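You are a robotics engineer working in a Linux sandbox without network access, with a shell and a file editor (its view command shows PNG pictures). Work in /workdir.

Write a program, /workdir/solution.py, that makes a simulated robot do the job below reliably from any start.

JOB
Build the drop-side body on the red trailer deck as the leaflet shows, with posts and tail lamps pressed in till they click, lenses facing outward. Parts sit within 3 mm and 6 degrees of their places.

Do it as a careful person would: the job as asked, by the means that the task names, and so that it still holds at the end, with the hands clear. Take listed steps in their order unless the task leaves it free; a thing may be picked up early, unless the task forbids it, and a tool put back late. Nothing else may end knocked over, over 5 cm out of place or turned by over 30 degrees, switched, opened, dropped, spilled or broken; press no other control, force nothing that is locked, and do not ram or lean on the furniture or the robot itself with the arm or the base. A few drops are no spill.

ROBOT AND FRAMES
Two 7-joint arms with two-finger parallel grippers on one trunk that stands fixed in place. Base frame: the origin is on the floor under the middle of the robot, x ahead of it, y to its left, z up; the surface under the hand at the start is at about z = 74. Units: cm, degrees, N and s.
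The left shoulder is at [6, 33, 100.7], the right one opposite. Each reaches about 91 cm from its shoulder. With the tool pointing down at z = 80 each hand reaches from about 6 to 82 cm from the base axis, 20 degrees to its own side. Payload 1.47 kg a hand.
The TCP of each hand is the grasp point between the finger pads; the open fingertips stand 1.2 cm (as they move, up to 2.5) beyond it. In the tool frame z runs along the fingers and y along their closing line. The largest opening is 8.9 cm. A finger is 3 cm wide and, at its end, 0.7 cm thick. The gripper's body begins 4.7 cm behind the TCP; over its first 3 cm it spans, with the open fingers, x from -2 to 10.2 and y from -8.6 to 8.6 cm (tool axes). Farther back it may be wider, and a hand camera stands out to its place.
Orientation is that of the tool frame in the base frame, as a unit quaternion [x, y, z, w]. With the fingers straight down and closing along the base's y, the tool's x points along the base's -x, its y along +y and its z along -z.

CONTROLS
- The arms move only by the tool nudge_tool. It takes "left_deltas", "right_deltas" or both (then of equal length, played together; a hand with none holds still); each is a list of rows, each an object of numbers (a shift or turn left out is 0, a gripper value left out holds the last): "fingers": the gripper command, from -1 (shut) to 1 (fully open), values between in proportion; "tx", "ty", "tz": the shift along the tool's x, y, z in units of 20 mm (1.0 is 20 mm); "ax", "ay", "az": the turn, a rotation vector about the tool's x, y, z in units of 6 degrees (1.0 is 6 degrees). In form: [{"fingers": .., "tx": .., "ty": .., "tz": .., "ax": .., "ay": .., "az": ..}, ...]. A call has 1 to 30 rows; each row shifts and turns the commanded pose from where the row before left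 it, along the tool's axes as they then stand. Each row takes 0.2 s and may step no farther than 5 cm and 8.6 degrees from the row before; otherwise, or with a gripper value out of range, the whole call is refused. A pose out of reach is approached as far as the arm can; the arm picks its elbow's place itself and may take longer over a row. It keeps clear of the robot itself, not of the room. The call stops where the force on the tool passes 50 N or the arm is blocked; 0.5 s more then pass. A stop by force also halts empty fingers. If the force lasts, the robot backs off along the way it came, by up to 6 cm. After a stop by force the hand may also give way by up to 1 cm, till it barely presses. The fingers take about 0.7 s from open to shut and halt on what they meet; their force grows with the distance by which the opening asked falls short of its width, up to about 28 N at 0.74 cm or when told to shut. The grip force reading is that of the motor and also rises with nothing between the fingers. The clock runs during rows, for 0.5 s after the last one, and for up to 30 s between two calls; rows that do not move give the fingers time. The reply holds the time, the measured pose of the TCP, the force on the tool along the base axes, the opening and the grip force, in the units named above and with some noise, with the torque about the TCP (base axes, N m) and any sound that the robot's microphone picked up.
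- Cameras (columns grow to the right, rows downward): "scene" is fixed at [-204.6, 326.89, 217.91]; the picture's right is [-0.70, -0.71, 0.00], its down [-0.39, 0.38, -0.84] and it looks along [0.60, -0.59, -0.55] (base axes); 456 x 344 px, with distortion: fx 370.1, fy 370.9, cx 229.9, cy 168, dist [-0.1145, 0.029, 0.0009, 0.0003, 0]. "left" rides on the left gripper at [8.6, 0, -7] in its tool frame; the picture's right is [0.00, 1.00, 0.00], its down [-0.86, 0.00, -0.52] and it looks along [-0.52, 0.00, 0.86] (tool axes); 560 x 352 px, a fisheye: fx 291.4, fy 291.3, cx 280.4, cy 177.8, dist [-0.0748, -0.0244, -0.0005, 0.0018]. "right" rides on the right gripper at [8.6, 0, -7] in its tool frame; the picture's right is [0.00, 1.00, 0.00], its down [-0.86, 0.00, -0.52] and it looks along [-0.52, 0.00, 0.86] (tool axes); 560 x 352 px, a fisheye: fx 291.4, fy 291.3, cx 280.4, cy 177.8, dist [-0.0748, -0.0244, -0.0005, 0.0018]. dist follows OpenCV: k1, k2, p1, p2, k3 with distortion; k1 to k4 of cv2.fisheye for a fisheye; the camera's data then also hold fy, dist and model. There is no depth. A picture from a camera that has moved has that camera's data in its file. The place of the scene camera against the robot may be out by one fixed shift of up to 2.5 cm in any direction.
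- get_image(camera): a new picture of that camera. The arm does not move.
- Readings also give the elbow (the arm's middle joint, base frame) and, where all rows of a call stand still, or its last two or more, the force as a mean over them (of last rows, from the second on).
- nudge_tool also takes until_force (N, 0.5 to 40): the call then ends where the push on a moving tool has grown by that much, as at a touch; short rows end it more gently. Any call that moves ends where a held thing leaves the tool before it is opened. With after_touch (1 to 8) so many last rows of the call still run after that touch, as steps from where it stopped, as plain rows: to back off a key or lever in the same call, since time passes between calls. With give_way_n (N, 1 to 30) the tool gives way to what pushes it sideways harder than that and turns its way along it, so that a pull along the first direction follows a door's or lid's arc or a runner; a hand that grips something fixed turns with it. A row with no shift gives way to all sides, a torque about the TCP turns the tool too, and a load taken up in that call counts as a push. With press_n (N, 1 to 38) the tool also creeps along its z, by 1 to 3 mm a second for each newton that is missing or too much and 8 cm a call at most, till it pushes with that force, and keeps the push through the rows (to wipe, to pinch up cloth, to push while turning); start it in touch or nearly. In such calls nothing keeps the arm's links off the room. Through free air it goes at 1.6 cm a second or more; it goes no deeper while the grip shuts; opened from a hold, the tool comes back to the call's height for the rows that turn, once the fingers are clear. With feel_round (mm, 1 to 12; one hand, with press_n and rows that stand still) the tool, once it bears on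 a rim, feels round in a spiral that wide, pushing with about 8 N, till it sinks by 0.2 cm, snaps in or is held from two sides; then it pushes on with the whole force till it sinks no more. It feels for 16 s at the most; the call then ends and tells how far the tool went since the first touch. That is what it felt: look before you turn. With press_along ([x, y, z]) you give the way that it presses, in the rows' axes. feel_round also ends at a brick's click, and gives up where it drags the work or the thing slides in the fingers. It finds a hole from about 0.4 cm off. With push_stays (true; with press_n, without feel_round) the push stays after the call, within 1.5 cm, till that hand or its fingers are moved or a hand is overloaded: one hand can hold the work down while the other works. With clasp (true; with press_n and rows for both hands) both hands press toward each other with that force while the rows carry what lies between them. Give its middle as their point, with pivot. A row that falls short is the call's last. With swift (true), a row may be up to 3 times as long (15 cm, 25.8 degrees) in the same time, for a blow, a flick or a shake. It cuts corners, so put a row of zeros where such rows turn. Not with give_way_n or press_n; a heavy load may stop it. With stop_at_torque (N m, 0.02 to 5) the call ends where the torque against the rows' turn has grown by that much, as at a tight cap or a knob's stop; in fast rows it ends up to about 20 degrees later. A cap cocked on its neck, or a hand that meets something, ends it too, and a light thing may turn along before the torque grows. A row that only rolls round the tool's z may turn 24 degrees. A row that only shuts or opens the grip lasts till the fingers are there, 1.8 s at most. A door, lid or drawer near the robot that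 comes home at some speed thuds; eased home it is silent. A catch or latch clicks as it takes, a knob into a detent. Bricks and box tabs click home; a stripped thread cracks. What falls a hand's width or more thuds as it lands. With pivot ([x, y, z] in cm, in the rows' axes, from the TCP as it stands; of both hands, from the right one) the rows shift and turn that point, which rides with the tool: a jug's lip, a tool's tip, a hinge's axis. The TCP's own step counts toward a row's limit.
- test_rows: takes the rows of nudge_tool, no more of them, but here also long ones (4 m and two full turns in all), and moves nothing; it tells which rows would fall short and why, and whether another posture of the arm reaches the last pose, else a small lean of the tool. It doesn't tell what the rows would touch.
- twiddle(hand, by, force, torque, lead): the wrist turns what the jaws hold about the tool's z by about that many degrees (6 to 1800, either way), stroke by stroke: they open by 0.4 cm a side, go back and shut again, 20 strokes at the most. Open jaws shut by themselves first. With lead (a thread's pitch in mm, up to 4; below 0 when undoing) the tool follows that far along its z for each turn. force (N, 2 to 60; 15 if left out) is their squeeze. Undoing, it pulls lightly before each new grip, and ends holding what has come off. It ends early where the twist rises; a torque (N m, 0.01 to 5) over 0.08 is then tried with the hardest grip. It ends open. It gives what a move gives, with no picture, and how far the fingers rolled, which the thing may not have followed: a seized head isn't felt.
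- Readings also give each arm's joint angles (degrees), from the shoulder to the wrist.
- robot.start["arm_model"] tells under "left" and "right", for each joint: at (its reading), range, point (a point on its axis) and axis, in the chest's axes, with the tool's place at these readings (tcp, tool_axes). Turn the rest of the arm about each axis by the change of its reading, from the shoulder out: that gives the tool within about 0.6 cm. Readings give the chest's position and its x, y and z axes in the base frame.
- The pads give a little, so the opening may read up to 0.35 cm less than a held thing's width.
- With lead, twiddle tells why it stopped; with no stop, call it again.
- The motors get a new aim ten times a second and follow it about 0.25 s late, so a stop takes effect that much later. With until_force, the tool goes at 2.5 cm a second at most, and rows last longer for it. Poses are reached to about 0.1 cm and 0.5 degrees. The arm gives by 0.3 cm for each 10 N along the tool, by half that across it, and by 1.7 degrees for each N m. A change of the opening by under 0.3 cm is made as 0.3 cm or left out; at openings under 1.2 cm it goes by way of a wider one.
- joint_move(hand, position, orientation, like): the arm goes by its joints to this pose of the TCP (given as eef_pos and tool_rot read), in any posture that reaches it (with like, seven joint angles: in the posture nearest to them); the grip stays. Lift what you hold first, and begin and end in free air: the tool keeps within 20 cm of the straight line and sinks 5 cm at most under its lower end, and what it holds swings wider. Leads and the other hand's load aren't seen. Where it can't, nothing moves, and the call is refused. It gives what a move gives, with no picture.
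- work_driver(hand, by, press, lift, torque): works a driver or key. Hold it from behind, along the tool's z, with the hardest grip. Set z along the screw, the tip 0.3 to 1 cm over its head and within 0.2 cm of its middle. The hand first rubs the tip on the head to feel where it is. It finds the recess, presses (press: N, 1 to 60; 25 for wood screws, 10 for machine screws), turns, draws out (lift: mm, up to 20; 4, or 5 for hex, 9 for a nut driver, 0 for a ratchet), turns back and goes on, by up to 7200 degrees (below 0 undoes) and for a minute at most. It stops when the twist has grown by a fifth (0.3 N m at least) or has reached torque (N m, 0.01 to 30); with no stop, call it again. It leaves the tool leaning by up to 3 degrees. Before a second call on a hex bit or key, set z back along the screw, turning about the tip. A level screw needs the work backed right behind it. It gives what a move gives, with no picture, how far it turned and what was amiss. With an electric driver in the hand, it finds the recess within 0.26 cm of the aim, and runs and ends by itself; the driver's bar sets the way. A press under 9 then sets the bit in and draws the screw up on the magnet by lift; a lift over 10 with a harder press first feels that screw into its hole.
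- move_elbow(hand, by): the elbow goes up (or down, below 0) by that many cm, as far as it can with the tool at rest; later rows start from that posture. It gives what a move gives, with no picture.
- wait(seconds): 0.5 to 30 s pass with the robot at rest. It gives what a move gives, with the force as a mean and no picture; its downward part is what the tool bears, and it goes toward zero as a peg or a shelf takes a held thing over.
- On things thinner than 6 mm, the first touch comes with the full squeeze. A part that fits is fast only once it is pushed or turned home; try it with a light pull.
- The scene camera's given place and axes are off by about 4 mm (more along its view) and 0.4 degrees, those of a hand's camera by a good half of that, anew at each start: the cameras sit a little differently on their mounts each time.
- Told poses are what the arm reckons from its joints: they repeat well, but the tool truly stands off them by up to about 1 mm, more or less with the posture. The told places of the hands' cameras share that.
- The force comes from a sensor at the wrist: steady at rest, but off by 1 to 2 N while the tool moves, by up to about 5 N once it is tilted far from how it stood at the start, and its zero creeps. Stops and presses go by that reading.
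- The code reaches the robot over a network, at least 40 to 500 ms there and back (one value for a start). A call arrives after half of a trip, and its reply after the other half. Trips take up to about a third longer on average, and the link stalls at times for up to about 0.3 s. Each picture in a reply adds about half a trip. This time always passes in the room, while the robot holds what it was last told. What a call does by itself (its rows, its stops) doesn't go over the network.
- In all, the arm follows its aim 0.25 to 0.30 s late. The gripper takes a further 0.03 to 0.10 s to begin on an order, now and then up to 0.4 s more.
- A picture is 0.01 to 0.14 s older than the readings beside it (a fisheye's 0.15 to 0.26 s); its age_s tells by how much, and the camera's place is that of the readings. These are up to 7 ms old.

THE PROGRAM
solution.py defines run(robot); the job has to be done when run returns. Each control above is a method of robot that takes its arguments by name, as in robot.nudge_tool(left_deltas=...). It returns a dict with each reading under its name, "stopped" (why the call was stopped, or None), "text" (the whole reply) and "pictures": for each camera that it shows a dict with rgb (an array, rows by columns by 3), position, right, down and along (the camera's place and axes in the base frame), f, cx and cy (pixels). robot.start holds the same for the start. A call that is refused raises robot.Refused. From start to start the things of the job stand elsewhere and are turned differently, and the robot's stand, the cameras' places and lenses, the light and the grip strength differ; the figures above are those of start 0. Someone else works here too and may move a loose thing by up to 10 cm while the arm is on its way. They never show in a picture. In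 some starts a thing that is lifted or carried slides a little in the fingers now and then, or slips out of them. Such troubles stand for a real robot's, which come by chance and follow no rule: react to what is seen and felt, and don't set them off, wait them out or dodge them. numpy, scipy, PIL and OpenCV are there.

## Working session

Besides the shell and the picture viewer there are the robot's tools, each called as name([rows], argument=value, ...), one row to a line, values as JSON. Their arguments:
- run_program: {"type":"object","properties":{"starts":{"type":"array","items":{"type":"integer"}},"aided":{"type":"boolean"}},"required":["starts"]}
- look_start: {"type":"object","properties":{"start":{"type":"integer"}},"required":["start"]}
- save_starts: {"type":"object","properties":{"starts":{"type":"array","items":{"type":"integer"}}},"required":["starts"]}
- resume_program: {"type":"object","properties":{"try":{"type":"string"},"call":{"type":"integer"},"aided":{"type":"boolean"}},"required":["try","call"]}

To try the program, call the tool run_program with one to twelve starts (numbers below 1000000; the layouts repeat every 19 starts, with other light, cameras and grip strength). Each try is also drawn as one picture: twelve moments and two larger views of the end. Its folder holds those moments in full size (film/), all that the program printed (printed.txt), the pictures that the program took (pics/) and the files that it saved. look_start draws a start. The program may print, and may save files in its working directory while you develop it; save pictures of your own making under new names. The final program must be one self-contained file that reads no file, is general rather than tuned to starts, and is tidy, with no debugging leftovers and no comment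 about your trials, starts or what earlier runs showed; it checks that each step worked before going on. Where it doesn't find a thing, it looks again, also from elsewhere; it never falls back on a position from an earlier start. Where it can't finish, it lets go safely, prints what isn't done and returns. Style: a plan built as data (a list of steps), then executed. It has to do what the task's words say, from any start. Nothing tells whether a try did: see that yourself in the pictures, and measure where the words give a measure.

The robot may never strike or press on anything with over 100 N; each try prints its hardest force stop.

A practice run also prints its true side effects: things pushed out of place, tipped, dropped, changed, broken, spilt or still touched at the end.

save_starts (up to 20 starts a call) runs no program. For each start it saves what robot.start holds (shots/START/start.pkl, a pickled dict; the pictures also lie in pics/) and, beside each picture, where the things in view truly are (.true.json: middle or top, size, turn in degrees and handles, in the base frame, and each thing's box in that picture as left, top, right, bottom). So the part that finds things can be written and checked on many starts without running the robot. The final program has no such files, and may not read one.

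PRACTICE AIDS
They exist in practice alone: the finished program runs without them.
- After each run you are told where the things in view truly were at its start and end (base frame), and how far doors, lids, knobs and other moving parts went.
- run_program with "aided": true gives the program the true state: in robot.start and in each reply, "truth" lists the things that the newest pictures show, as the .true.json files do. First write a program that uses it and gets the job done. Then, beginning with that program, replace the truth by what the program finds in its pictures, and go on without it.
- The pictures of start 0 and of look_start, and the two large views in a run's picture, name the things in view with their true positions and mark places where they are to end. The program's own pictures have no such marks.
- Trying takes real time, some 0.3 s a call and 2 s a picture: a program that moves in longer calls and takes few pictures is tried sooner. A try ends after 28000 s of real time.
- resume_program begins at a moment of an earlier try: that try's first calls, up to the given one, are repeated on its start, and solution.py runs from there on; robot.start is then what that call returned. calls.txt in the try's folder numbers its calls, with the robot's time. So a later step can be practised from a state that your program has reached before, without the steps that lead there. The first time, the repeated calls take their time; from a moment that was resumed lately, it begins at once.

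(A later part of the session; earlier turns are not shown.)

```bash
cd /workdir && cat src/30_vision.py src/35_search.py
```

```text
# ---------------------------------------------------------------- pictures

# For each colour: its log(R/G) and log(B/G), their spreads, and its least and greatest brightness
# against the table's.
PALETTE = {
    WOOD: (0.19, -0.29, 0.07, 0.10, 0.25, 3.0),
    BROWN: (0.36, -0.38, 0.10, 0.13, 0.15, 3.0),
    RED: (1.25, -0.08, 0.35, 0.17, 0.20, 3.0),
    AMBER: (0.50, -1.50, 0.17, 0.55, 0.55, 3.0),
    YELLOW: (0.22, -1.50, 0.11, 0.55, 0.45, 3.0),
    GREEN: (-0.75, -0.50, 0.30, 0.16, 0.20, 3.0),
    BLUE: (-0.50, 0.58, 0.22, 0.22, 0.20, 3.0),
    GREY: (-0.01, 0.00, 0.06, 0.07, 0.33, 3.0),
    WHITE: (0.02, -0.04, 0.05, 0.07, 0.65, 9.0),
    BLACK: (0.10, -0.05, 0.25, 0.18, 0.00, 0.40),
}
TABLE_TINT = np.array([1.21, 1.0, 0.75])


def camera_pose(picture):
    axes = np.array([picture["right"], picture["down"], picture["along"]]).T
    return pose(picture["position"], Rotation.from_matrix(axes).as_matrix())


def white_balance(rgb):
    """The gains that give the wooden table, which fills most of the picture, its usual tint."""
    sample = rgb[5:200, 100:460].reshape(-1, 3) + 1.0
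    a, b = np.log(sample[:, 0] / sample[:, 1]), np.log(sample[:, 2] / sample[:, 1])
    wood = (np.abs(a - 0.19) < 0.17) & (np.abs(b + 0.29) < 0.17) & (sample[:, 1] > 50)
    return TABLE_TINT / np.exp([np.median(a[wood]), 0, np.median(b[wood])]) if wood.sum() > 3000 else np.ones(3)


def tint_error(seen, expected):
    """How far a tint is off; being still more vivid than a vivid colour hardly counts."""
    error = seen - expected
    return np.where(error * expected > 0, 0.3 * error, error) if abs(expected) > 0.55 else error


class View:
    """One picture of a hand camera, with the pose of the tool from which it was taken."""

    def __init__(self, hand, picture, tool, mount, balance, opening=8.9):
        self.hand, self.tool, self.mount, self.opening = hand, tool, mount, opening
        self.focal = np.array([picture["f"], picture["fy"]])
        self.centre = np.array([picture["cx"], picture["cy"]])
        self.dist = np.asarray(picture["dist"], float)
        self.image = (picture["rgb"] * balance).astype(np.float32)

    @property
    def camera(self):
        return self.tool @ self.mount

    @cached_property
    def fingers(self):
        return Solids.of(finger_pieces(self.opening)).at(self.tool)

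    @cached_property
    def coarse_rays(self):
        height, width = self.image.shape[:2]
        return self.rays(np.stack(np.meshgrid(np.arange(2, width, 4), np.arange(2, height, 4)), axis=-1))

    def render(self, solids):
        """Maps of the range and the colour that these solids and the hand's own fingers would show."""
        ranges, colours, _ = Solids.join([solids, self.fingers]).cast(self.camera[:3, 3], self.coarse_rays.reshape(-1, 3))
        return [cv2.resize(values.reshape(self.coarse_rays.shape[:2]).astype(np.float32), self.image.shape[1::-1],
                           interpolation=cv2.INTER_NEAREST) for values in (ranges, colours)]

    def shows(self, point):
        ray = point - self.camera[:3, 3]
        return self.pixels(point)[1] and self.fingers.cast(self.camera[:3, 3], unit(ray)[None])[0][0] > np.linalg.norm(ray)

    def _stretch(self, angle):
        return 1 + np.polyval(np.r_[self.dist[::-1], 0], angle * angle)

    def pixels(self, points):
        """Where points of the base frame lie in the picture, and whether they lie well inside it."""
        local = carry(inverse(self.camera), points)
        radius = np.hypot(local[..., 0], local[..., 1]) + 1e-9
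        angle = np.arctan2(radius, local[..., 2])
        pixels = self.centre + self.focal * local[..., :2] * (angle * self._stretch(angle) / radius)[..., None]
        height, width = self.image.shape[:2]
        inside = (angle < 1.03) & (pixels > 4).all(axis=-1) & (pixels < (width - 5, height - 5)).all(axis=-1)
        return pixels, inside

    def rays(self, pixels):
        """The unit directions, in the base frame, in which these pixels look."""
        flat = (pixels - self.centre) / self.focal
        bent = np.linalg.norm(flat, axis=-1) + 1e-9
        angle = bent.copy()
        for _ in range(10):
            angle = bent / self._stretch(angle)
        local = np.concatenate([flat * (np.sin(angle) / bent)[..., None], np.cos(angle)[..., None]], axis=-1)
        return local @ self.camera[:3, :3].T

    @cached_property
    def likeness(self):
        """For each colour, a map of how well each pixel agrees with it, from 0 to 1."""
        smooth = cv2.GaussianBlur(self.image, (0, 0), 0.9)
        logs = np.log(smooth + 6)
        a, b = logs[..., 0] - logs[..., 1], logs[..., 2] - logs[..., 1]
        value = smooth.max(axis=2)
        wood = (np.abs(a - 0.19) < 0.1) & (np.abs(b + 0.29) < 0.12) & (value > 45)
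        level = float(np.median(value[wood])) if wood.sum() > 2000 else 120.0
        grain = (2.0 / (smooth.mean(axis=2) + 6)) ** 2
        maps = np.empty((ANY + 1,) + a.shape, np.float32)
        for colour, (a0, b0, sa, sb, darkest, brightest) in PALETTE.items():
            off = tint_error(a, a0) ** 2 / (sa * sa + grain) + tint_error(b, b0) ** 2 / (sb * sb + grain)
            lit = np.clip((value / level - darkest) / 0.1 + 1, 0, 1)
            lit *= np.clip((brightest - value / level) / 0.15 + 1, 0, 1)
            maps[colour] = lit / (1 + (off / 4) ** 2)
        maps[HOLE] = np.clip((0.75 - value / level) / 0.3, 0, 1)
        maps[STEEL] = np.maximum(maps[GREY], maps[WHITE])
        maps[ANY] = 0.6
        return maps

    def agreement(self, colours, pixels):
        height, width = self.image.shape[:2]
        column = np.clip(np.rint(pixels[..., 0]).astype(int), 0, width - 1)
        row = np.clip(np.rint(pixels[..., 1]).astype(int), 0, height - 1)
        return self.likeness[colours, row, column]


@dataclass
class Edges:
    """The points of a model's edges that a view should show, with the colours on their two sides."""
    points: np.ndarray
    ways: np.ndarray
    before: np.ndarray
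    after: np.ndarray
    weights: np.ndarray


def expected_edges(view, shape, T, others):
    """The edges of a shape at pose T that the view shows clear of other edges."""
    eye, focal = view.camera[:3, 3], view.focal[0]
    points, ways = carry(T, shape.edge_points), shape.edge_ways @ T[:3, :3].T
    on_axis = shape.edge_radii > 0
    middles, axes, radii = points[on_axis], ways[on_axis], shape.edge_radii[on_axis, None]
    aside = np.cross(middles - eye, axes)
    sine = np.minimum(radii / np.linalg.norm(aside, axis=1, keepdims=True), 1)
    middles, aside = middles + radii * sine * np.cross(unit(aside), axes), unit(aside) * radii * np.sqrt(1 - sine ** 2)
    order = np.r_[np.nonzero(~on_axis)[0], np.tile(np.nonzero(on_axis)[0], 2)]
    points, ways = np.vstack([points[~on_axis], middles + aside, middles - aside]), ways[order]
    steps, sharp = shape.edge_steps[order], shape.edge_radii[order] == 0
    ranges = np.linalg.norm(points - eye, axis=1)
    rays = (points - eye) / ranges[:, None]
    across = np.cross(rays, ways)
    length = focal * steps * np.linalg.norm(across, axis=1) / ranges
    stride = np.maximum(1, (3.0 / (length + 1e-6)).astype(int))
    keep = view.pixels(points)[1] & (np.arange(len(points)) // 4 % stride == 0) & (stride < 12)
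    scene = Solids.join([shape.solids.at(T), others])
    keep[keep] = scene.cast(eye, rays[keep])[0] > ranges[keep] - 0.08
    points, ways, rays, across = points[keep], ways[keep], rays[keep], unit(across[keep])
    sides = [scene.cast(eye, unit(rays + offset / focal * across))[1:] for offset in (-2.6, -0.4, 0.4, 2.6)]
    (c0, n0), (c1, n1), (c2, n2), (c3, n3) = sides
    flat = ((n0 * n1).sum(axis=1) > 0.9) & ((n2 * n3).sum(axis=1) > 0.9)
    crease = sharp[keep] & (c1 == c2) & ((n1 * n2).sum(axis=1) < 0.5) & flat & ~np.isin(c1, (BLACK, HOLE, STEEL, ANY))
    alike = np.isin(c1, (BLACK, HOLE)) & np.isin(c2, (BLACK, HOLE))
    good = (c0 == c1) & (c2 == c3) & ((c1 != c2) | crease) & ~alike
    weights = np.minimum(length * stride, 5.0)[keep] / 5.0 * np.where(crease, 0.4, 1.0)
    back = inverse(T)
    return Edges(carry(back, points[good]), ways[good] @ T[:3, :3], c1[good], c2[good], weights[good])


def match_edges(view, edges, T, reach):
    """Looks across each expected edge for the real one, up to reach pixels off.

    Returns the rays to the edges found, and how much each is to be trusted (0 to 1).
    """
    points, ways = carry(T, edges.points), edges.ways @ T[:3, :3].T
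    pixels = view.pixels(points)[0]
    along = unit(view.pixels(points + 0.01 * ways)[0] - pixels)
    across = np.c_[-along[:, 1], along[:, 0]]
    steps = np.arange(-2 * int(reach) - 6, 2 * int(reach) + 7) / 2
    line = (pixels[:, None] + steps[None, :, None] * across[:, None]).astype(np.float32)
    profile = sum(cv2.remap(view.image, line + (offset * along[:, None]).astype(np.float32), None,
                            cv2.INTER_LINEAR, borderMode=cv2.BORDER_REPLICATE) for offset in (-1.5, 0, 1.5)) / 3
    jump = (profile[:, 8:-4] + profile[:, 9:-3] - profile[:, 4:-8] - profile[:, 3:-9]) / 2
    level = (profile[:, 8:-4] + profile[:, 4:-8]).mean(axis=2) / 2 + 25
    shade = jump.mean(axis=2, keepdims=True)
    strength = np.sqrt(shade[..., 0] ** 2 + ((jump - shade) ** 2).sum(axis=2)) / level
    fits = ((0.15 + view.agreement(edges.before[:, None], line[:, 1:-11]))
            * (0.15 + view.agreement(edges.after[:, None], line[:, 11:-1]))) / 1.3
    peak = np.zeros(strength.shape, bool)
    peak[:, 1:-1] = (strength[:, 1:-1] >= strength[:, :-2]) & (strength[:, 1:-1] > strength[:, 2:])
    worth = peak * fits * np.clip((strength - 0.05) / 0.2, 0, 1)
    best = (worth * np.exp(-0.7 * (steps[6:-6] / reach) ** 2)).argmax(axis=1)
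    rows = np.arange(len(best))
    window = profile[rows[:, None], best[:, None] + np.arange(1, 12)]
    low, high = window[:, :2].mean(axis=1), window[:, -2:].mean(axis=1)
    share = np.einsum("nkc,nc->nk", window[:, 1:-1] - low[:, None], high - low)
    share /= ((high - low) ** 2).sum(axis=1)[:, None] + 1e-6
    offset = steps[6:-6][best] + np.clip(0.5 * (0.5 - share).sum(axis=1), -1, 1)
    return view.rays(pixels + offset[:, None] * across), np.sqrt(worth[rows, best])


def edge_errors(view, edges, T, rays):
    """The misfit of each edge in pixels, and its gradient for a shift of the edge's point."""
    points = carry(T, edges.points)
    offsets = points - view.camera[:3, 3]
    slope = unit(np.cross(rays, edges.ways @ T[:3, :3].T)) * view.focal[0]
    slope /= np.linalg.norm(offsets, axis=1)[:, None]
    return (slope * offsets).sum(axis=1), slope, points


def twist_slopes(frame, slope, points):
    """The gradient of the misfits for a twist of the points in the given frame."""
    slope, arm = slope @ frame[:3, :3], carry(inverse(frame), points)
    return np.c_[slope, np.radians(np.cross(arm, slope))]


@dataclass
class Fit:
    T: np.ndarray
    support: float      # the share of the expected edges that were found in place
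    amount: float       # how much edge was expected
    spread: np.ndarray  # the uncertainty left in each of the six freedoms
    merit: float = 0.0

    def good(self, support=0.45, amount=6.0):
        return self.support >= support and self.amount >= amount


def fit_shape(shape, guess, freedom, sights, reaches=(6, 3, 2), pivot=None):
    """Refines the pose of a shape from its edges.

    sights lists (view, other solids).  freedom gives the spread of the guess along and about the
    axes of pivot, a frame that rides with the shape.
    """
    pivot = np.eye(4) if pivot is None else pivot
    freedom, state = np.maximum(np.asarray(freedom, float), 1e-4), np.zeros(6)
    T, normal, found, amount = guess, np.diag(freedom ** -2), 0.0, 0.0
    for reach in reaches:
        matched = []
        for view, others in sights:
            edges = expected_edges(view, shape, T, others)
            if len(edges.points):
                matched.append((view, edges) + match_edges(view, edges, T, reach))
        for scale in (0.5 * reach, 0.35 * reach, 0.25 * reach):
            normal, pull, found, amount = np.diag(freedom ** -2), -state / freedom ** 2, 0.0, 0.0
            for view, edges, rays, trust in matched:
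                error, slope, points = edge_errors(view, edges, T, rays)
                slopes = twist_slopes(T @ pivot, slope, points)
                weight = edges.weights * trust / (1 + (error / scale) ** 2) ** 2
                normal += slopes.T @ (slopes * weight[:, None])
                pull -= slopes.T @ (weight * error)
                found += float(edges.weights @ (np.minimum(1.5 * trust, 1) * (np.abs(error) < 1.2)))
                amount += float(edges.weights.sum())
            state = state + np.linalg.solve(normal, pull)
            T = guess @ pivot @ twist(state) @ inverse(pivot)
    return Fit(T, found / max(amount, 1e-6), amount, np.sqrt(np.diag(np.linalg.inv(normal))))


# ---------------------------------------------------------------- finding things

TABLE = Solids.of([block(WOOD, (15, 115), (-80, 130), (TABLE_Z - 4, TABLE_Z))])
WORK_AREA = np.array([(26.0, -66.0), (100.0, 60.0)])
KIT_WIDTH = 98.0  # the stretch of the table, from its right end on, that holds only this kit
CELL = 0.4
LOOK_ALIKES = {WOOD: (), AMBER: (AMBER, YELLOW, RED), BLACK: (BLACK, HOLE),
               GREY: (GREY, STEEL), STEEL: (GREY, STEEL)}


class ColourMap:
    """What a set of views shows on level planes, leaving out known things: how well each place agrees with a colour."""

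    def __init__(self, views, known, area):
        self.views, self.known = views, known
        self.grid = np.stack(np.meshgrid(*(np.arange(low, high, CELL) for low, high in area.T)), axis=-1)
        self.renders = [view.render(known) for view in views]
        self.planes, self.layers = {}, {}

    def _plane(self, height):
        """For each view: where it shows the places of this plane, and how well."""
        points = np.dstack([self.grid, np.full(self.grid.shape[:2], height)])
        for view, (ranges, colours) in zip(self.views, self.renders):
            pixels, inside = view.pixels(points)
            pixels, span = pixels.astype(np.float32), np.linalg.norm(points - view.camera[:3, 3], axis=2)
            nearest = cv2.erode(np.where(colours == WOOD, np.float32(1e4), ranges), np.ones((5, 5)))
            clear = cv2.remap(nearest, pixels, None, cv2.INTER_NEAREST) > span
            yield pixels, (inside * clear * (40 / span) ** 3).astype(np.float32)

    def layer(self, colour, height):
        height = round(height * 2) / 2
        if (colour, height) not in self.layers:
            if height not in self.planes:
                self.planes = {height: list(self._plane(height))}
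            total, weights = 0.0, 0.05
            for view, (ranges, colours), (pixels, weight) in zip(self.views, self.renders, self.planes[height]):
                explained = np.isin(colours, (ANY, WHITE) + LOOK_ALIKES.get(colour, (colour,))) & (ranges < 1e3)
                open_pixels = cv2.erode((~explained).astype(np.float32), np.ones((5, 5)))
                weight = weight * cv2.remap(open_pixels, pixels, None, cv2.INTER_NEAREST)
                total = total + weight * cv2.remap(view.likeness[colour], pixels, None, cv2.INTER_LINEAR)
                weights = weights + weight
            self.layers[colour, height] = total / weights
        return self.layers[colour, height]


def stencils(shape, rest, colours):
    """For each telling colour, at two heights: where on that plane the shape shows the colour."""
    solids, faces = shape.solids.at(rest), carry(rest, shape.face_points)
    size = int(np.ceil((np.linalg.norm(faces[:, :2], axis=1).max() + 2.0) / CELL))
    grid = np.stack(np.meshgrid(*[np.arange(-size, size + 1) * CELL] * 2), axis=-1).reshape(-1, 2)
    eyes = [np.array([0, 0, 45.0])] + [carry(turn(z=a), (18, 0, 45)) for a in range(0, 360, 60)]
    for colour in [colour for colour in colours if colour in shape.face_colours] or [BROWN]:
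        for height in {round(2 * h) / 2 for h in np.percentile(faces[shape.face_colours == colour, 2], (50, 85))}:
            points = np.c_[grid, np.full(len(grid), height)]
            seen = [solids.cast(eye + rest[:3, 3] * UP, unit(points - eye - rest[:3, 3] * UP))[1] for eye in eyes]
            share = np.mean(np.array(seen) == colour, axis=0).reshape(2 * size + 1, -1).astype(np.float32)
            if share.max() > 0.3:
                inner = share ** 2
                ring = cv2.dilate((share > 0.4 * share.max()).astype(np.float32), np.ones((7, 7))) * (1 - share) ** 3
                yield colour, height, inner.sum(), inner / inner.sum() - 0.8 * ring / ring.sum()


def likely_poses(colour_map, shape, rest, colours, period, count):
    """The most promising poses of a shape that lies as in rest, at any place and heading."""
    tints, heights, areas, kernels = zip(*stencils(shape, rest, colours))
    layers, size = list(map(colour_map.layer, tints, heights)), len(kernels[0])
    step = min(20.0, np.degrees(1.0 / (CELL * size / 2 - 1.6)))
    found = []
    for yaw in np.linspace(0, period, max(1, int(np.ceil(period / step))), endpoint=False):
        warp = cv2.getRotationMatrix2D((size // 2, size // 2), -yaw, 1)
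        scores = [cv2.filter2D(layer, -1, cv2.warpAffine(kernel, warp, (size, size)), borderType=cv2.BORDER_CONSTANT)
                  for layer, kernel in zip(layers, kernels)]
        score = np.exp(np.average(np.log(np.maximum(scores, 0) + 0.05), axis=0, weights=np.sqrt(areas))) - 0.05
        rows, columns = np.nonzero((score >= cv2.dilate(score, np.ones((5, 5)))) & (score > 0.04))
        found += [(score[r, c], yaw, colour_map.grid[r, c]) for r, c in zip(rows, columns)]
    chosen = []
    for score, yaw, place in sorted(found, key=lambda entry: -entry[0])[:3000]:
        nearby = [(np.linalg.norm(place - p), abs((yaw - y + period / 2) % period - period / 2))
                  for _, y, p in chosen if np.linalg.norm(place - p) < 3.0]
        if len(nearby) < 3 and all(gap > 1.5 or turned > 2.5 * step for gap, turned in nearby):
            chosen.append((score, yaw, place))
        if len(chosen) == count:
            break
    return [(score, shift(*place) @ turn(z=yaw) @ rest) for score, yaw, place in chosen]


def tumbled_poses(colour_map, shape, colours, count=5, swarm=1500):
    """The most promising poses of a shape that may lean in any way: a swarm of poses climbs toward its colours."""
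    heights, chance = TABLE_Z + np.arange(-0.5, 22, 0.5), np.random.default_rng(0)
    volume = np.array([[colour_map.layer(colour, height) for colour in colours] for height in heights]) ** 2
    volume[0] = 0
    volume = np.concatenate([volume, volume.max(axis=1, keepdims=True)], axis=1).transpose(1, 3, 2, 0)
    origin, cell = np.r_[colour_map.grid[0, 0], heights[0]], np.array([CELL, CELL, 0.5])
    inner = chance.choice(np.nonzero(np.isin(shape.face_colours, colours))[0], 70)
    outer = shape.face_points + shape.face_normals
    points = np.vstack([shape.face_points[inner], chance.choice(outer[shape.solids.gaps(outer).min(axis=0) > 0.9], 50)])
    points -= shape.centre
    tints = [colours.index(colour) for colour in shape.face_colours[inner]] + [-1] * 50
    weights = np.r_[np.full(70, 1 / 70), np.full(50, -0.7 / 50)]
    levers = np.sqrt((points ** 2).sum(axis=1).mean() - (points ** 2).mean(axis=0))

    def worth(places, turns):
        cells = np.rint((points @ np.swapaxes(turns, 1, 2) + places[:, None] - origin) / cell).astype(int)
        x, y, z = np.clip(cells, 0, np.array(volume.shape[1:]) - 1).T
        return volume[tints, x.T, y.T, z.T] @ weights

    odds = volume[0].ravel().astype(float) ** 4 + 1e-12
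    seeds = np.transpose(np.unravel_index(chance.choice(len(odds), swarm, p=odds / odds.sum()), volume.shape[1:]))
    turns = Rotation.from_quat(chance.normal(size=(swarm, 4))).as_matrix()
    places = origin + seeds * cell - (turns @ chance.choice(points[:70], swarm)[..., None])[..., 0]
    scores = worth(places, turns)
    for stride in np.geomspace(1.2, 0.08, 120):
        steps = stride * chance.normal(size=(swarm, 6)) * (chance.random((swarm, 6)) < 0.6)
        new_places = places + (turns @ steps[:, :3, None])[..., 0]
        new_turns = turns @ Rotation.from_rotvec(steps[:, 3:] / levers).as_matrix()
        new_scores = worth(new_places, new_turns)
        better = new_scores > scores
        places[better], turns[better], scores[better] = new_places[better], new_turns[better], new_scores[better]
    chosen = []
    for i in np.argsort(-scores)[:300]:
        T = pose(places[i], turns[i]) @ pose(-shape.centre)
        if len(chosen) < count and all(shape.solids.at(other).gaps(carry(T, shape.face_points[inner])).min(axis=0).mean() > 0.2
                                       for other in chosen):
            chosen.append(T)
    return chosen


def colour_agreement(shape, T, sights):
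    """How well the faces of a shape show their colours, and how many cm2 of them are in sight."""
    total = area = 0.0
    for view, others in sights:
        points, eye = carry(T, shape.face_points), view.camera[:3, 3]
        pixels, inside = view.pixels(points)
        rays = unit(points - eye)
        facing = -(rays * (shape.face_normals @ T[:3, :3].T)).sum(axis=1)
        keep = inside & (facing > 0.1) & (shape.face_colours != ANY)
        keep &= np.arange(len(keep)) % (1 + keep.sum() // 400) == 0
        met = Solids.join([shape.solids.at(T), others]).cast(eye, rays[keep])[0]
        keep[keep] = met > np.linalg.norm(points[keep] - eye, axis=1) - 0.05
        weights = (facing * shape.face_areas)[keep]
        total += float(weights @ view.agreement(shape.face_colours[keep], pixels[keep]))
        area += float(weights.sum())
    return total / (area + 1e-6), area


def best_views(views, point, count):
    """The views that show this point largest."""
    def worth(view):
        off_centre = np.linalg.norm((view.pixels(point)[0] - view.centre) / view.focal)
        return (1.3 - off_centre ** 2) / np.linalg.norm(point - view.camera[:3, 3])
    return sorted((view for view in views if view.shows(point)), key=worth, reverse=True)[:count]


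def level_pivot(shape, T):
    """A frame in the middle of the shape whose axes are those of the base."""
    return pose(shape.centre, T[:3, :3].T)


def verify(shape, guess, freedom, views, others, reaches=(7, 4, 2)):
    """Fits the shape near a guess.  The fit's merit tells how well both edges and colours agree."""
    pivot = level_pivot(shape, guess)
    sights = [(view, Solids.join([others, view.fingers])) for view in best_views(views, (guess @ pivot)[:3, 3], 4)]
    fit = fit_shape(shape, guess, freedom, sights, reaches, pivot)
    fit.merit = fit.support * colour_agreement(shape, fit.T, sights)[0] * min(1.0, fit.amount / 8) if sights else 0.0
    return fit


def tumbled_fits(colour_map, shape, colours):
    """Fits of a shape that may lean in any way.  Its colours alone leave open which way round it lies."""
    def fit(T, reaches):
        return verify(shape, T, (0.4, 0.4, 0.4, 8, 8, 8), colour_map.views, colour_map.known, reaches)

    flips = [pose(shape.centre) @ flip @ pose(-shape.centre) for flip in (np.eye(4), turn(x=180), turn(y=180), turn(z=180))]
    rough = [fit(T @ flip, (5, 3)) for T in tumbled_poses(colour_map, shape, colours) for flip in flips]
    return [fit(best.T, (4, 3, 2)) for best in sorted(rough, key=lambda fit: -fit.merit)[:4]]


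def search(colour_map, shape, rests, colours, tries=8, tumbled=False):
    """Fits of a shape, best first.  rests lists how it may lie, with the yaw after which that looks the same."""
    fits = [replace(fit, merit=0.85 * fit.merit) for fit in tumbled_fits(colour_map, shape, colours)] if tumbled else []
    for rest, period in rests:
        seeds = likely_poses(colour_map, shape, rest, colours, period, tries)
        fits += [verify(shape, T, (0.6, 0.6, 0.06, 0.3, 0.3, 8), colour_map.views, colour_map.known)
                 for score, T in seeds if score > 0.4 * seeds[0][0]]
    possible = (fit for fit in fits if not colour_map.known.meet(carry(fit.T, shape.face_points), -0.45))
    return sorted(possible, key=lambda fit: -fit.merit)


def find_leaflet(views, known):
    """The leaflet leans on its stand at the back of the table and faces the robot."""
    shape = LEAFLET.shape
    sights = [(view, Solids.join([known, view.fingers])) for view in best_views(views, np.array([86.0, 0.0, 80.0]), 4)]
    guesses = [shift(x, y, TABLE_Z) @ turn(z=yaw)
               for x in range(74, 99, 3) for y in range(-30, 31, 5) for yaw in (-16, -8, 0, 8, 16)]
    face = shape.face_points[shape.face_normals[:, 0] < -0.5][::7]
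    strip = np.array([(x, y, 0) for x in (-1.5, -3.0) for y in np.linspace(-21, 21, 15)]
                     + [(x, y, 0) for x in (1.0, 4.0, 7.0) for y in (-25, -23, 23, 25)])

    def share(points, colours):
        seen = [np.maximum(*(view.agreement(colour, pixels[inside]) for colour in colours))
                for view, _ in sights for pixels, inside in [view.pixels(points)]]
        return np.concatenate(seen).sum() / (sum(map(len, seen)) + 10)

    guesses.sort(key=lambda T: -share(carry(T, face), (WHITE, GREY)) * share(carry(T, strip), (WOOD, BROWN)) ** 2)
    best, guesses = Fit(guesses[0], 0.0, 0.0, np.ones(6)), guesses[:6]
    for _ in range(3):
        for guess in guesses:
            level = shift(guess[0, 3], guess[1, 3], TABLE_Z) @ turn(z=heading(guess))
            fit = verify(shape, level, (2, 3, 0.2, 0.3, 1.5, 5), [view for view, _ in sights], known, (20, 12, 6, 3))
            best = max(best, fit, key=lambda fit: fit.support)
            if best.support > 0.85:
                return best
        guesses = [best.T @ shift(x, y) @ turn(z=yaw) for y in (-4, 4, 0, -8, 8) for x, yaw in ((0, 0), (-3, 0), (2, -10), (2, 10))]
    return best


def table_end(views, known):
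    """Where the table ends on the right; a wall stands there."""
    colour_map = ColourMap(views, known, np.array([(35.0, -76.0), (90.0, -46.0)]))
    bare = np.percentile(colour_map.layer(WOOD, TABLE_Z), 75, axis=1) < 0.55
    return colour_map.grid[bare, 0, 1].max(initial=-76.0)


def find_clutter(views, known):
    """The wall, and columns that enclose whatever else stands on the table: all that no view sees past."""
    edge = table_end(views, known)
    cell, levels = 1.5, TABLE_Z + np.arange(0.8, 34, 2.0)
    xs, ys = np.arange(36, 101, cell), np.arange(edge + KIT_WIDTH, 78, cell)
    voxels = np.stack(np.meshgrid(xs, ys, levels, indexing="ij"), axis=-1)
    free, seen = np.zeros(voxels.shape[:3], bool), np.zeros(voxels.shape[:3], int)
    for view in views:
        ranges, colours = view.render(known)
        wooden = cv2.erode(((view.likeness[WOOD] > 0.4) & (view.likeness[HOLE] < 0.85)).astype(np.uint8), np.ones((3, 3))) > 0
        explained = wooden | (cv2.dilate(((colours != WOOD) & (ranges < 1e3)).astype(np.uint8), np.ones((9, 9))) > 0)
        pixels, inside = view.pixels(voxels)
        column, row = np.rint(pixels[inside]).astype(int).T
        nearest = cv2.erode(ranges, np.ones((9, 9)))[row, column]
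        in_front = np.linalg.norm(voxels[inside] - view.camera[:3, 3], axis=1) < nearest + 2.0
        seen[inside] += in_front
        free[inside] |= in_front & explained[row, column] & (nearest < 1e3)
    solid = ~free & (seen[..., :1] > 0)
    for level in (3, 2, 1, 0):
        solid[..., level] |= solid[..., level + 1] & (seen[..., level + 1] > 1)
    filled = np.cumprod(solid, axis=2).sum(axis=2)
    pieces = [block(ANY, (-30, 120), (edge - 20, edge), (TABLE_Z - 4, 200))]
    for y, counts in zip(ys, filled.T):
        for count, run in itertools.groupby(zip(counts, xs), key=lambda entry: entry[0]):
            run = [x for _, x in run]
            if count:
                pieces.append(block(ANY, (run[0] - cell / 2, run[-1] + cell / 2), (y - cell / 2, y + cell / 2),
                                    (TABLE_Z, levels[count - 1] + 1.0)))
    return pieces
```

```bash
cd /workdir && cat src/37_calibration.py src/40_arms.py src/50_bench.py
```

```text
def fingertips_shape():
    """The ends of the fully open fingers, as the hand's own camera sees them."""
    shape = Shape.of([block(BLACK, 1.42, (4.44, 4.64), (-3.5, 1.1), side) for side in BOTH_SIDES]
                     + [block(BLACK, 1.49, (4.64, 5.16), (-3.5, 1.11), side) for side in BOTH_SIDES], 0.1)
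    return Shape(shape.solids, shape.edges[shape.edges[:, 2] > -0.3], shape.faces)


def calibrate(T, views):
    """Finds the deck's pose and the true mounts of the cameras together, from views of the deck and the fingertips.

    The views are corrected in place.  Returns the deck's pose and the mount of each hand.
    """
    mounts, tips = {view.hand: view.mount for view in views}, fingertips_shape()
    hands, tools = list(mounts), [view.tool for view in views]
    T = guess = shift(T[0, 3], T[1, 3], TABLE_Z + DECK_HEIGHT) @ turn(z=heading(T))
    freedom = np.r_[1, 1, 0.03, 0.02, 0.02, 2, np.tile([0.2, 0.2, 0.4, 0.25, 0.25, 0.25], len(hands)),
                    np.full(6 * len(views), 0.05)]
    state = np.zeros((1 + len(hands) + len(views), 6))
    slots = [(1 + hands.index(view.hand), 1 + len(hands) + i) for i, view in enumerate(views)]
    for reach in (12, 8, 5, 3, 2, 2):
        matched = []
        for view, slot in zip(views, slots):
            on_deck = expected_edges(view, DECK.shape, T, Solids.join([TABLE, view.fingers]))
            on_tips = expected_edges(view, tips, view.tool, TABLE)
            for edges, place in ((on_deck, T), (on_tips, view.tool)):
                if len(edges.points):
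                    rays, trust = match_edges(view, edges, place, reach)
                    matched.append((view, slot, edges, edges is on_deck, rays @ view.camera[:3, :3], trust))
        for scale in (0.5 * reach, 0.3 * reach):
            normal, pull = np.diag(freedom ** -2), -state.ravel() / freedom ** 2
            for view, (mount, tool), edges, of_deck, rays, trust in matched:
                error, slope, points = edge_errors(view, edges, T if of_deck else view.tool, rays @ view.camera[:3, :3].T)
                slopes = np.zeros((len(error),) + state.shape)
                slopes[:, mount] = -twist_slopes(view.camera, slope, points)
                if of_deck:
                    slopes[:, 0], slopes[:, tool] = twist_slopes(T, slope, points), -twist_slopes(view.tool, slope, points)
                slopes, weight = slopes.reshape(len(error), -1), edges.weights * trust / (1 + (error / scale) ** 2) ** 2
                normal += slopes.T @ (slopes * weight[:, None])
                pull -= slopes.T @ (weight * error)
            state += np.linalg.solve(normal, pull).reshape(state.shape)
            T = guess @ twist(state[0])
            for view, told, (mount, tool) in zip(views, tools, slots):
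                view.mount, view.tool = mounts[view.hand] @ twist(state[mount]), told @ twist(state[tool])
    return T, {view.hand: view.mount for view in views}


# ---------------------------------------------------------------- the arms

WRIST = 24.7  # how far the wrist's middle lies behind the TCP


class Trouble(Exception):
    """A move did not go as planned; planning anew may help."""


class Impasse(Exception):
    """The job cannot be finished."""


class Kinematics:
    """The joints of one arm.  Every method works on many postures at once."""

    def __init__(self, start, hand):
        model = start["arm_model"][hand]
        chest = pose(start["chest position"], np.array(start["chest axes"]).T)
        self.rest, self.limits = np.array(model["at"]), np.array(model["range"])
        self.points, self.axes = carry(chest, model["point"]), unit(np.array(model["axis"]) @ chest[:3, :3].T)
        self.tool = chest @ pose(model["tcp"], Rotation.from_matrix(np.array(model["tool_axes"]).T).as_matrix())
        self.shoulder = self.points[0]

    def forward(self, joints):
        """The tool's poses, and the points and axes of the joints."""
        count = len(joints)
        R, t = np.tile(np.eye(3), (count, 1, 1)), np.zeros((count, 3))
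        points, axes = np.empty((count, 7, 3)), np.empty((count, 7, 3))
        for i, angle in enumerate(np.radians(joints - self.rest).T):
            points[:, i], axes[:, i] = R @ self.points[i] + t, R @ self.axes[i]
            K = np.cross(np.eye(3), self.axes[i])
            R = R @ (np.eye(3) + np.sin(angle)[:, None, None] * K + (1 - np.cos(angle))[:, None, None] * (K @ K))
            t = points[:, i] - R @ self.points[i]
        tools = np.tile(np.eye(4), (count, 1, 1))
        tools[:, :3, :3], tools[:, :3, 3] = R @ self.tool[:3, :3], R @ self.tool[:3, 3] + t
        return tools, points, axes

    def slack(self, tools):
        """How much farther the arm could stretch at these poses."""
        way = tools[..., :3, 2]
        wrist = tools[..., :3, 3] - WRIST * way - self.shoulder
        along = (wrist * way).sum(axis=-1)
        across = np.sqrt(np.maximum((wrist * wrist).sum(axis=-1) - along ** 2, 0))
        return 64.8 - np.hypot(along, across - 7.6)

    def solve(self, tools):
        """Elbow-up postures for these poses, and the strain of each: infinite where there is none."""
        tools = np.asarray(tools).reshape(-1, 4, 4)
        joints, strain = np.zeros((len(tools), 7)), np.full(len(tools), np.inf)
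        slack = self.slack(tools)
        some = slack > 0.5
        goal, free = tools[some], [0, 1, 3, 4, 5, 6]
        wrist = goal[:, :3, 3] - WRIST * goal[:, :3, 2] - self.shoulder
        q = np.tile([0.0, 15, 0, 90, 0, 70, 0], (len(goal), 1))
        q[:, 0] = np.degrees(np.arctan2(wrist[:, 1], wrist[:, 0])) * self.axes[0, 2]
        now, _, axes = self.forward(q)
        between_x = np.swapaxes(now[:, :3, :3], 1, 2) @ goal[:, :3, :3]
        roll = np.arctan2(between_x[:, 1, 0] - between_x[:, 0, 1], between_x[:, 0, 0] + between_x[:, 1, 1])
        q[:, 6] = np.degrees(roll) * np.sign(self.axes[6] @ self.tool[:3, 2])
        busy = np.ones(len(goal), bool)
        for _ in range(30):
            if not busy.any():
                break
            now, points, axes = self.forward(q[busy])
            twisted = Rotation.from_matrix(goal[busy, :3, :3] @ np.swapaxes(now[:, :3, :3], 1, 2)).as_rotvec()
            error = np.c_[goal[busy, :3, 3] - now[:, :3, 3], 30 * twisted]
            J = np.concatenate([np.cross(axes, now[:, None, :3, 3] - points), 30 * axes], axis=2)[:, free]
            step = np.degrees(np.linalg.solve(J @ np.swapaxes(J, 1, 2) + np.eye(6), J @ error[..., None])[..., 0])
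            step *= np.minimum(1, 25 / (np.abs(step).max(axis=1, keepdims=True) + 1e-9))
            q[np.ix_(busy, free)] += step
            q[:, 3] = np.clip(q[:, 3], 24, 175)
            busy[busy] = np.linalg.norm(error, axis=1) > 0.05
        q[:, [0, 4, 6]] = (q[:, [0, 4, 6]] + 180) % 360 - 180
        margin = np.minimum(q - self.limits[:, 0], self.limits[:, 1] - q).min(axis=1)
        cost = (np.maximum(0, 3 - slack[some]) * 6 + np.maximum(0, 30 - margin) * 0.6
                + np.maximum(0, 35 - q[:, 5]) * 0.6 + np.maximum(0, 12 - q[:, 5]) * 3)
        joints[some], strain[some] = q, np.where(~busy & (margin > 8) & (q[:, 5] > 1), cost, np.inf)
        return joints, strain


class Arm:
    """One arm: its latest readings, the pose that it was last told, its camera and what it holds."""

    def __init__(self, robot, hand):
        self.robot, self.hand = robot, hand
        self.kinematics = Kinematics(robot.start, hand)
        self.side = np.sign(self.kinematics.shoulder[1])
        self.partner = self.load = self.grip = None
        self.clicked = False
        self.read(robot.start)
        self.aim = self.T
        picture = robot.start["pictures"][hand]
        self.told_mount = self.mount = inverse(self.T) @ camera_pose(picture)
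        self.balance = white_balance(picture["rgb"])

    def read(self, reply):
        rotation = Rotation.from_quat(reply[self.hand + "_tool_rot"]).as_matrix()
        self.T = pose(reply[self.hand + "_eef_pos"], rotation)
        self.joints = np.array(reply[self.hand + "_joint angles"], float)
        self.opening = float(reply[self.hand + "_width"])
        self.force = np.array(reply[self.hand + "_wrist_force"], float)

    def _call(self, control, **arguments):
        reply = control(**arguments)
        self.read(reply)
        self.partner.read(reply)
        self.stopped = reply.get("stopped")
        self.clicked |= any(sound in str(reply.get("heard")) for sound in ("snap", "click"))
        for arm in (self, self.partner):
            if arm.load is not None and arm.opening < arm.grip.width and not arm.grip.closes_at(arm.opening):
                part, arm.load, arm.grip, self.aim = arm.load, None, None, self.T
                part.lose()
                raise Trouble("the %s slipped out of the fingers" % part.kind.name)

    @property
    def body(self):
        """The room that the hand and its load need, in the tool's frame."""
        hand = hand_body(round(self.opening, 1))
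        return hand if self.load is None else Body.join([hand, self.load.kind.shape.body.at(self.load.local)])

    @property
    def solids(self):
        return Solids.of(finger_pieces(self.opening) + housing_pieces()).at(self.T)

    def look(self):
        picture = self.robot.get_image(camera=self.hand)["pictures"][self.hand]
        self.T = camera_pose(picture) @ inverse(self.told_mount)
        return View(self.hand, picture, self.T, self.mount, self.balance, self.opening)

    def _play(self, rows, **options):
        self._call(self.robot.nudge_tool, **{self.hand + "_deltas": rows}, **options)

    def slide(self, *targets, pace=4.0, still=0, **options):
        """Moves the tool in straight lines through the targets, at so many cm a row; False if it was stopped."""
        rows, passed = [], [self.aim]
        for target in targets:
            count = max(1, int(np.ceil(max(distance(self.aim, target) / pace, angle_between(self.aim, target) / 8))))
            way = [between(self.aim, target, i / count) for i in range(count + 1)]
            rows += [dict(zip(("tx", "ty", "tz", "ax", "ay", "az"),
                              map(float, six_of(inverse(a) @ b) / (2, 2, 2, 6, 6, 6)))) for a, b in zip(way, way[1:])]
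            self.aim = target
            passed += way[1:]
        rows += [{"tz": 0.0} for _ in range(still)]
        for first in range(0, len(rows), 30):
            self._play(rows[first:first + 30], **options)
            if self.stopped and "row's line" in self.stopped and targets:
                line = [between(a, b, share) for a, b in zip(passed, passed[1:]) for share in np.linspace(0, 1, 21)]
                self.aim = min(line, key=lambda T: distance(T, self.T))
            elif self.stopped or "press_n" in options:
                self.aim = self.T
            if self.stopped:
                return False
        return True

    def set_fingers(self, opening):
        self._play([{"fingers": float(np.clip(2 * opening / WIDE_OPEN - 1, -1, 1))}])
        if self.stopped:
            self.aim = self.T

    def swing(self, target):
        """Goes to a pose by the joints, into an elbow-up posture; False if it did not get there."""
        joints, strain = self.kinematics.solve(target)
        like = {"like": [float(q) for q in joints[0]]} if np.isfinite(strain[0]) else {}
        try:
            self._call(self.robot.joint_move, hand=self.hand, position=[float(x) for x in target[:3, 3]],
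                       orientation=[float(x) for x in Rotation.from_matrix(target[:3, :3]).as_quat()], **like)
        except self.robot.Refused:
            return False
        arrived = not self.stopped and distance(self.T, target) < 1.0
        self.aim = target if arrived else self.T
        return arrived


# ---------------------------------------------------------------- what is where

@dataclass(eq=False)
class Thing:
    """A thing on the bench.  It rides with its parent, if it has one: a holder, the deck or an arm."""
    kind: Kind
    local: np.ndarray
    parent: object = None
    seat: np.ndarray = None  # where it has been fitted
    socket: tuple = None     # the holder and the pose in it that it last left or was about to take
    lost: bool = False
    clarity: float = 0.5     # the share of its edges that a view has to show to confirm it

    @property
    def T(self):
        return self.local if self.parent is None else self.parent.T @ self.local

    @property
    def centre(self):
        return carry(self.T, self.kind.shape.centre)

    def put(self, T, parent):
        self.local, self.parent, self.lost = (T if parent is None else inverse(parent.T) @ T), parent, False

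    def lose(self):
        """Notes that the thing is no longer where it was."""
        self.put(self.T, None)
        self.seat, self.lost = None, True


class Bench:
    """All that is known of the table and the things on it.  Until seen, its right end and its back count as taken."""

    def __init__(self, arms):
        self.arms, self.things, self.deck = arms, [], None
        self.clutter = [block(ANY, (-30, 120), (-70, -53), (70, 200)), block(ANY, (86, 120), (-70, 130), (70, 102))]

    @property
    def comb(self):
        return next(thing for thing in self.things if thing.kind is COMB)

    def add(self, kind, T):
        thing = Thing(kind, T)
        self.things += [thing] + [Thing(part, local, thing) for part, local in kind.load]
        return thing

    def family(self, thing):
        return [thing] + [other for other in self.things if other.parent is thing]

    def shape_of(self, thing):
        """The shape of a thing together with all that it bears."""
        return Shape.group([(member.kind.shape, inverse(thing.T) @ member.T) for member in self.family(thing)])

    def others(self, without):
        return [thing for thing in self.things if thing not in without and not thing.lost]

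    def solids(self, without=()):
        return Solids.join([TABLE] + [thing.kind.shape.solids.at(thing.T) for thing in self.others(without)])

    def room(self, without=()):
        """All that a hand has to keep clear of, apart from the other hand."""
        fixed = Solids.join([TABLE, Solids.of(self.clutter)])
        tops = fixed.frames[:, :3, 3] + fixed.halves * UP
        return Body.join([Body(fixed, tops)] + [thing.kind.shape.body.at(thing.T) for thing in self.others(without)])

    def top(self):
        """The height of the highest thing of the kit that stands on the table."""
        standing = [thing for thing in self.others([arm.load for arm in self.arms]) if thing.kind is not LEAFLET]
        return max([TABLE_Z + 10] + [carry(thing.T, thing.kind.shape.body.points)[:, 2].max() for thing in standing])

    def floors(self, point):
        """The heights of the flat tops around a point, on which a part that falls there can come to lie."""
        boards = [thing.kind.shape.solids.subset([0]).at(thing.T) for thing in self.others(()) if not thing.kind.entry]
        return [TABLE_Z] + [board.frames[0, 2, 3] + board.halves[0, 2] for board in boards if board.frames[0, 2, 2] > 0.99
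                            and board.gaps(np.array([[point[0], point[1], TABLE_Z]]))[0, 0] < 12]
```

```bash
cd /workdir && cat src/60_routes.py src/62_travel.py
```

```text
# ---------------------------------------------------------------- the way of a part to its seat

PASS_COST, REST_COST, DRAG_COST = 20.0, 25.0, 5.0
HARD, DEAREST = 25.0, 200.0
MIDDLE = np.array([46.0, 0.0])


@dataclass(eq=False)
class Move:
    """One act of one arm: "take", "offer", "rest", "drag" or "seat", with the part at the given pose."""
    act: str
    arm: Arm
    grip: Grip
    place: np.ndarray
    seat: np.ndarray = None


def hover(tool):
    """The pose from which a hand looks before it goes in."""
    return shift(-2, 0, 3) @ tool @ shift(z=-5)


def threshold(tool):
    """The pose from which a hand goes straight in."""
    return tool @ shift(z=-3)


def strains(arm, tools, lift=3.0):
    """How hard it is for the arm to come to each of these poses and to rise from it."""
    tools = np.array(tools).reshape(-1, 4, 4)
    costs, downward = np.full(len(tools), np.inf), tools[:, 2, 2] < 0.1
    tools = tools[downward]
    stages = np.stack([tools, hover(tools), shift(z=lift) @ tools])
    camera_low = np.maximum(0, -tools[:, 2, 0])
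    costs[downward] = arm.kinematics.solve(stages)[1].reshape(3, -1).max(axis=0) + 6 * camera_low
    return costs


def has_room(grip, place, room):
    """Whether a hand can come to this grip on a part at this place."""
    tool = place @ grip.tool
    hand = hand_body(grip.opening)
    return not any(body.touches(room) for body in (grip.body.at(place), hand.at(threshold(tool)), hand.at(hover(tool))))


class Router:
    """Searches for the cheapest moves that bring a part to one of the seats.

    A part goes there in one hand if it can; else it is passed to the other hand or laid down and taken anew.
    """

    def __init__(self, bench, part, seats, shunned=()):
        self.bench, self.part, self.seats, self.shunned = bench, part, seats, shunned
        self.grips, self.room = part.kind.grips, bench.room(without=[part])
        self.verdicts = {}

    def route(self):
        """The cost and the moves; no moves if there is no way."""
        queue, order, reached = [], itertools.count(), set()

        def extend(route, cost, options):
            for extra, moves in options:
                if cost + extra < DEAREST:
                    heapq.heappush(queue, (cost + extra, next(order), route, moves))

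        arm = self.part.parent
        extend([], 0.0, self.onward(arm, arm.grip) if isinstance(arm, Arm) else self.takes(self.part.T, self.shunned))
        while queue:
            cost, _, route, moves = heapq.heappop(queue)
            first, last = moves[0], moves[-1]
            state = (last.arm, last.grip.hold) if last.act == "take" else id(last.place)
            if state in reached or not self.is_free(last):
                continue
            if first.place is None:
                extend(route, cost, self.meetings(*moves))
            elif last.act == "seat":
                return cost, route + moves
            else:
                reached.add(state)
                extend(route + moves, cost, self.onward(last.arm, last.grip) if last.act == "take" else self.takes(last.place))
        return np.inf, []

    def is_free(self, move):
        if move not in self.verdicts:
            self.verdicts[move] = has_room(move.grip, move.place, self.room)
        return self.verdicts[move]

    def takes(self, place, shunned=()):
        return [(strain + grip.cost + 15 * shunned.count(grip), [Move("take", arm, grip, place)]) for arm in self.bench.arms
                for grip, strain in zip(self.grips, strains(arm, [place @ grip.tool for grip in self.grips]))]

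    @cached_property
    def seatings(self):
        """For each arm and hold: the ways to seat the part, with their costs."""
        seatings = defaultdict(list)
        for arm, seat in itertools.product(self.bench.arms, self.seats):
            place = self.bench.deck.T @ seat
            tools = place @ np.array([grip.tool for grip in self.grips])
            lean = np.degrees(np.arccos(np.clip(-tools[:, 2, 2], -1, 1)))
            for grip, cost in zip(self.grips, strains(arm, tools, self.part.kind.entry + 2) + (lean / 12) ** 2):
                if cost < DEAREST:
                    seatings[arm, grip.hold].append((cost, Move("seat", arm, grip, place, seat)))
        return seatings

    def best_seating(self, arm, grip):
        """The cheapest way to seat the part from this grip: a list of one or none."""
        options = sorted(self.seatings[arm, grip.hold], key=lambda option: option[0])
        return list(itertools.islice((option for option in options if self.is_free(option[1])), 1))

    def onward(self, arm, grip):
        """What can follow once this arm holds the part by this grip."""
        options = [(cost, [move]) for cost, move in self.best_seating(arm, grip)]
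        options += [(PASS_COST + cost + other.cost, [Move("offer", arm, grip, None), Move("take", arm.partner, other, None), move])
                    for other in self.grips if np.linalg.norm((grip.tool - other.tool)[:3] @ (0, 0, -WRIST, 1)) > 22
                    for cost, move in self.best_seating(arm.partner, other)]
        rests = [Move("rest", arm, twin, place) for twin in self.grips if twin.hold == grip.hold for place in self.rest_places]
        return options + [(REST_COST + strain, [move])
                          for move, strain in zip(rests, strains(arm, [move.place @ move.grip.tool for move in rests]))]

    def meetings(self, offer, take, seating):
        """These moves at the best place where both hands can hold the part, with the cost: a list of one or none."""
        if not (has_room_beside(offer.grip, take.grip) and has_room_beside(take.grip, offer.grip)):
            return []
        left, right = (carry(move.grip.tool, (0, 0, -WRIST)) for move in sorted((offer, take), key=lambda move: move.arm.hand))
        middle, across = (offer.grip.tool[:3, 3] + take.grip.tool[:3, 3]) / 2, unit(left - right)
        ahead = unit(np.cross(across, (left + right) / 2 - middle))
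        upright = inverse(pose(middle, np.c_[ahead, across, np.cross(ahead, across)]))
        places = np.array([shift(x, 0, z) @ turn(y=-roll) @ upright
                           for x in (42, 50, 58) for z in (86, 92, 98, 104) for roll in (0, 25, 50)])
        costs = sum(strains(move.arm, places @ move.grip.tool) for move in (offer, take)) / 2 + 0.2 * (places[:, 2, 3] - 86)
        both = Body.join([self.part.kind.shape.body] + [offer.grip.body, take.grip.body])
        for i in np.argsort(costs):
            if costs[i] < DEAREST and not both.at(places[i]).touches(self.room, 3.0):
                return [(costs[i], [replace(offer, place=places[i]), replace(take, place=places[i]), seating])]
        return []

    @cached_property
    def rest_places(self):
        """Poses in which the part could be laid down on free spots of the table or of the deck's planks."""
        kind, deck = self.part.kind, self.bench.deck.T
        spots = [np.array([x, y, TABLE_Z]) for x in range(36, 67, 5) for y in range(-30, 31, 5)]
        spots += [carry(deck, (x, 0, 0)) for x in (-8, 0, 8)]
        size = np.linalg.norm(kind.shape.face_points - kind.shape.centre, axis=1).max()
        ring = np.array([(r * np.cos(a), r * np.sin(a), z) for r in np.arange(0, size + 3.5, 1.0)
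                         for a in spaced(np.pi, 0.25) for z in (0.5, 3.0)])
        free = (spot for spot in sorted(spots, key=lambda spot: np.linalg.norm(spot[:2] - MIDDLE))
                if not self.room.solids.meet(spot + ring, 0.3))
        return [shift(*spot[:2]) @ turn(z=yaw) @ rest for spot in itertools.islice(free, 2)
                for rest, period in kind.lying(spot[2] + 0.04) for yaw in range(0, period, 30)]


def has_room_beside(grip, other):
    """Whether a hand can come to one grip of a part while the other hand has the other grip."""
    hand = hand_body(grip.opening)
    return not any(body.touches(other.body) for body in (grip.body, hand.at(threshold(grip.tool)), hand.at(grip.tool @ shift(z=-7))))


def drag_corner(by):
    """A holder is pulled aside first and then nearer, and pushed back the other way round."""
    return by * ((1, 0, 0) if by[0] > 0 else (0, 1, 0))


def drags(bench, holder, shifts):
    """For each of these shifts by which a hand can drag the holder: the move."""
    around, nearby = bench.room(without=bench.family(holder)), bench.room(without=[holder])
    body, grips = bench.shape_of(holder).body, holder.kind.grips
    takes = [(strain + grip.cost, Move("drag", arm, grip, holder.T)) for arm in bench.arms
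             for grip, strain in zip(grips, strains(arm, [holder.T @ grip.tool for grip in grips])) if strain < DEAREST]
    takes = [move for _, move in sorted(takes, key=lambda option: option[0]) if has_room(move.grip, move.place, nearby)]
    for by in shifts:
        corner = drag_corner(by)
        way = (by, (by + corner) / 2, corner, corner / 2)
        if not any(body.at(moved(holder.T, stage + 0.7 * UP)).touches(around, 0.4) for stage in way):
            ends = (replace(take, place=moved(take.place, by)) for take in takes)
            yield from itertools.islice((move for move in ends if has_room(move.grip, move.place, around)
                                         and strains(move.arm, move.place @ move.grip.tool)[0] < DEAREST), 1)


def plan_moves(bench, part, seats, shunned=()):
    """The next moves for a part: its route to a seat or, where that is hard, a drag of the comb that eases it."""
    cost, moves = Router(bench, part, seats, shunned).route()
    comb = bench.comb
    if cost > HARD if part.parent is comb else not moves and not isinstance(part.parent, Arm):
        shifts = sorted((np.array([x, y, 0.0]) for x in range(0, -13, -2) for y in range(-12, 13, 2)), key=np.linalg.norm)
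        home = comb.T
        for drag in drags(bench, comb, shifts[1:]):
            toll = DRAG_COST + 4 * distance(home, drag.place)
            if cost - toll < (HARD / 3 if part.parent is comb else DEAREST):
                break
            comb.put(drag.place, None)
            eased = Router(bench, part, seats, shunned).route()[0] + toll
            comb.put(home, None)
            cost, moves = min((cost, moves), (eased, [drag]), key=lambda option: option[0])
    return moves


# ---------------------------------------------------------------- getting about

TRUNK = Shape.of([block(ANY, (-20, 14), 24, (60, 150))], 4.0).body


def straight(A, B):
    count = 1 + int(max(distance(A, B) / 2.5, angle_between(A, B) / 12))
    return [between(A, B, (i + 1) / count) for i in range(count)]


class Pilot:
    """Takes a hand from place to place without touching anything."""

    def __init__(self, bench):
        self.bench = bench

    def room_for(self, arm):
        return Body.join([self.bench.room(without=[arm.load]), hand_body(round(arm.partner.opening, 1)).at(arm.partner.T), TRUNK])

    @staticmethod
    def aloft(arm, T, height, pull):
        """The pose T, raised till all that the hand bears is at this height, and drawn in to within easy reach."""
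        T = moved(T, UP * max(0.0, height - arm.body.at(T).points[:, 2].min()))
        inward = np.array([44 - T[0, 3], 22 * arm.side - T[1, 3], 0])
        poses = [moved(T, unit(inward) * min(by, np.linalg.norm(inward))) for by in pull + np.arange(0, 40, 2)]
        joints, strain = arm.kinematics.solve(poses)
        best = int(np.argmin(np.maximum(strain, 15)))
        return poses[best], joints[best], np.isfinite(strain[best])

    def ways(self, arm, target):
        """Pairs of poses over the hand and over its target, between which the arm can swing clear of everything."""
        room, body = self.room_for(arm), arm.body
        for pull, rise in sorted(itertools.product((0, 8, 16, 28), (3, 8, 15)), key=sum):
            (first, here, _), (last, there, reached) = (self.aloft(arm, T, self.bench.top() + rise, pull) for T in (arm.aim, target))
            if abs(here - arm.joints).max() > 60:
                here = arm.joints
            swing = arm.kinematics.forward(np.linspace(here, there, 3 + int(abs(there - here).max() / 8)))[0]
            if reached and not (any(body.at(T).touches(room, 1.5) for T in swing[1:])
                                or any(body.at(T).touches(room) for T in straight(arm.aim, first) + straight(target, last))):
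                yield first, last

    def travel(self, arm, target):
        """Brings the hand to the target, which lies in free air."""
        near = distance(arm.aim, target) < 12 and angle_between(arm.aim, target) < 20
        if not near or any(arm.body.at(T).touches(self.room_for(arm)) for T in straight(arm.aim, target)):
            for first, last in self.ways(arm, target):
                if distance(arm.aim, first) > 0.5:
                    arm.slide(first, pace=2.5)
                if arm.swing(last):
                    break
            else:
                raise Trouble("there is no clear way for the %s hand" % arm.hand)
        before = arm.aim
        if distance(before, target) > 0.05 and not arm.slide(target, until_force=7):
            arm.slide(before, pace=2.0)
            raise Trouble("the %s hand met something on its way" % arm.hand)

    def park(self, arm):
        spot = shift(27, 40 * arm.side, 108) @ turn(z=180) @ DOWN
        if distance(arm.T, spot) > 1:
            self.travel(arm, spot)
```

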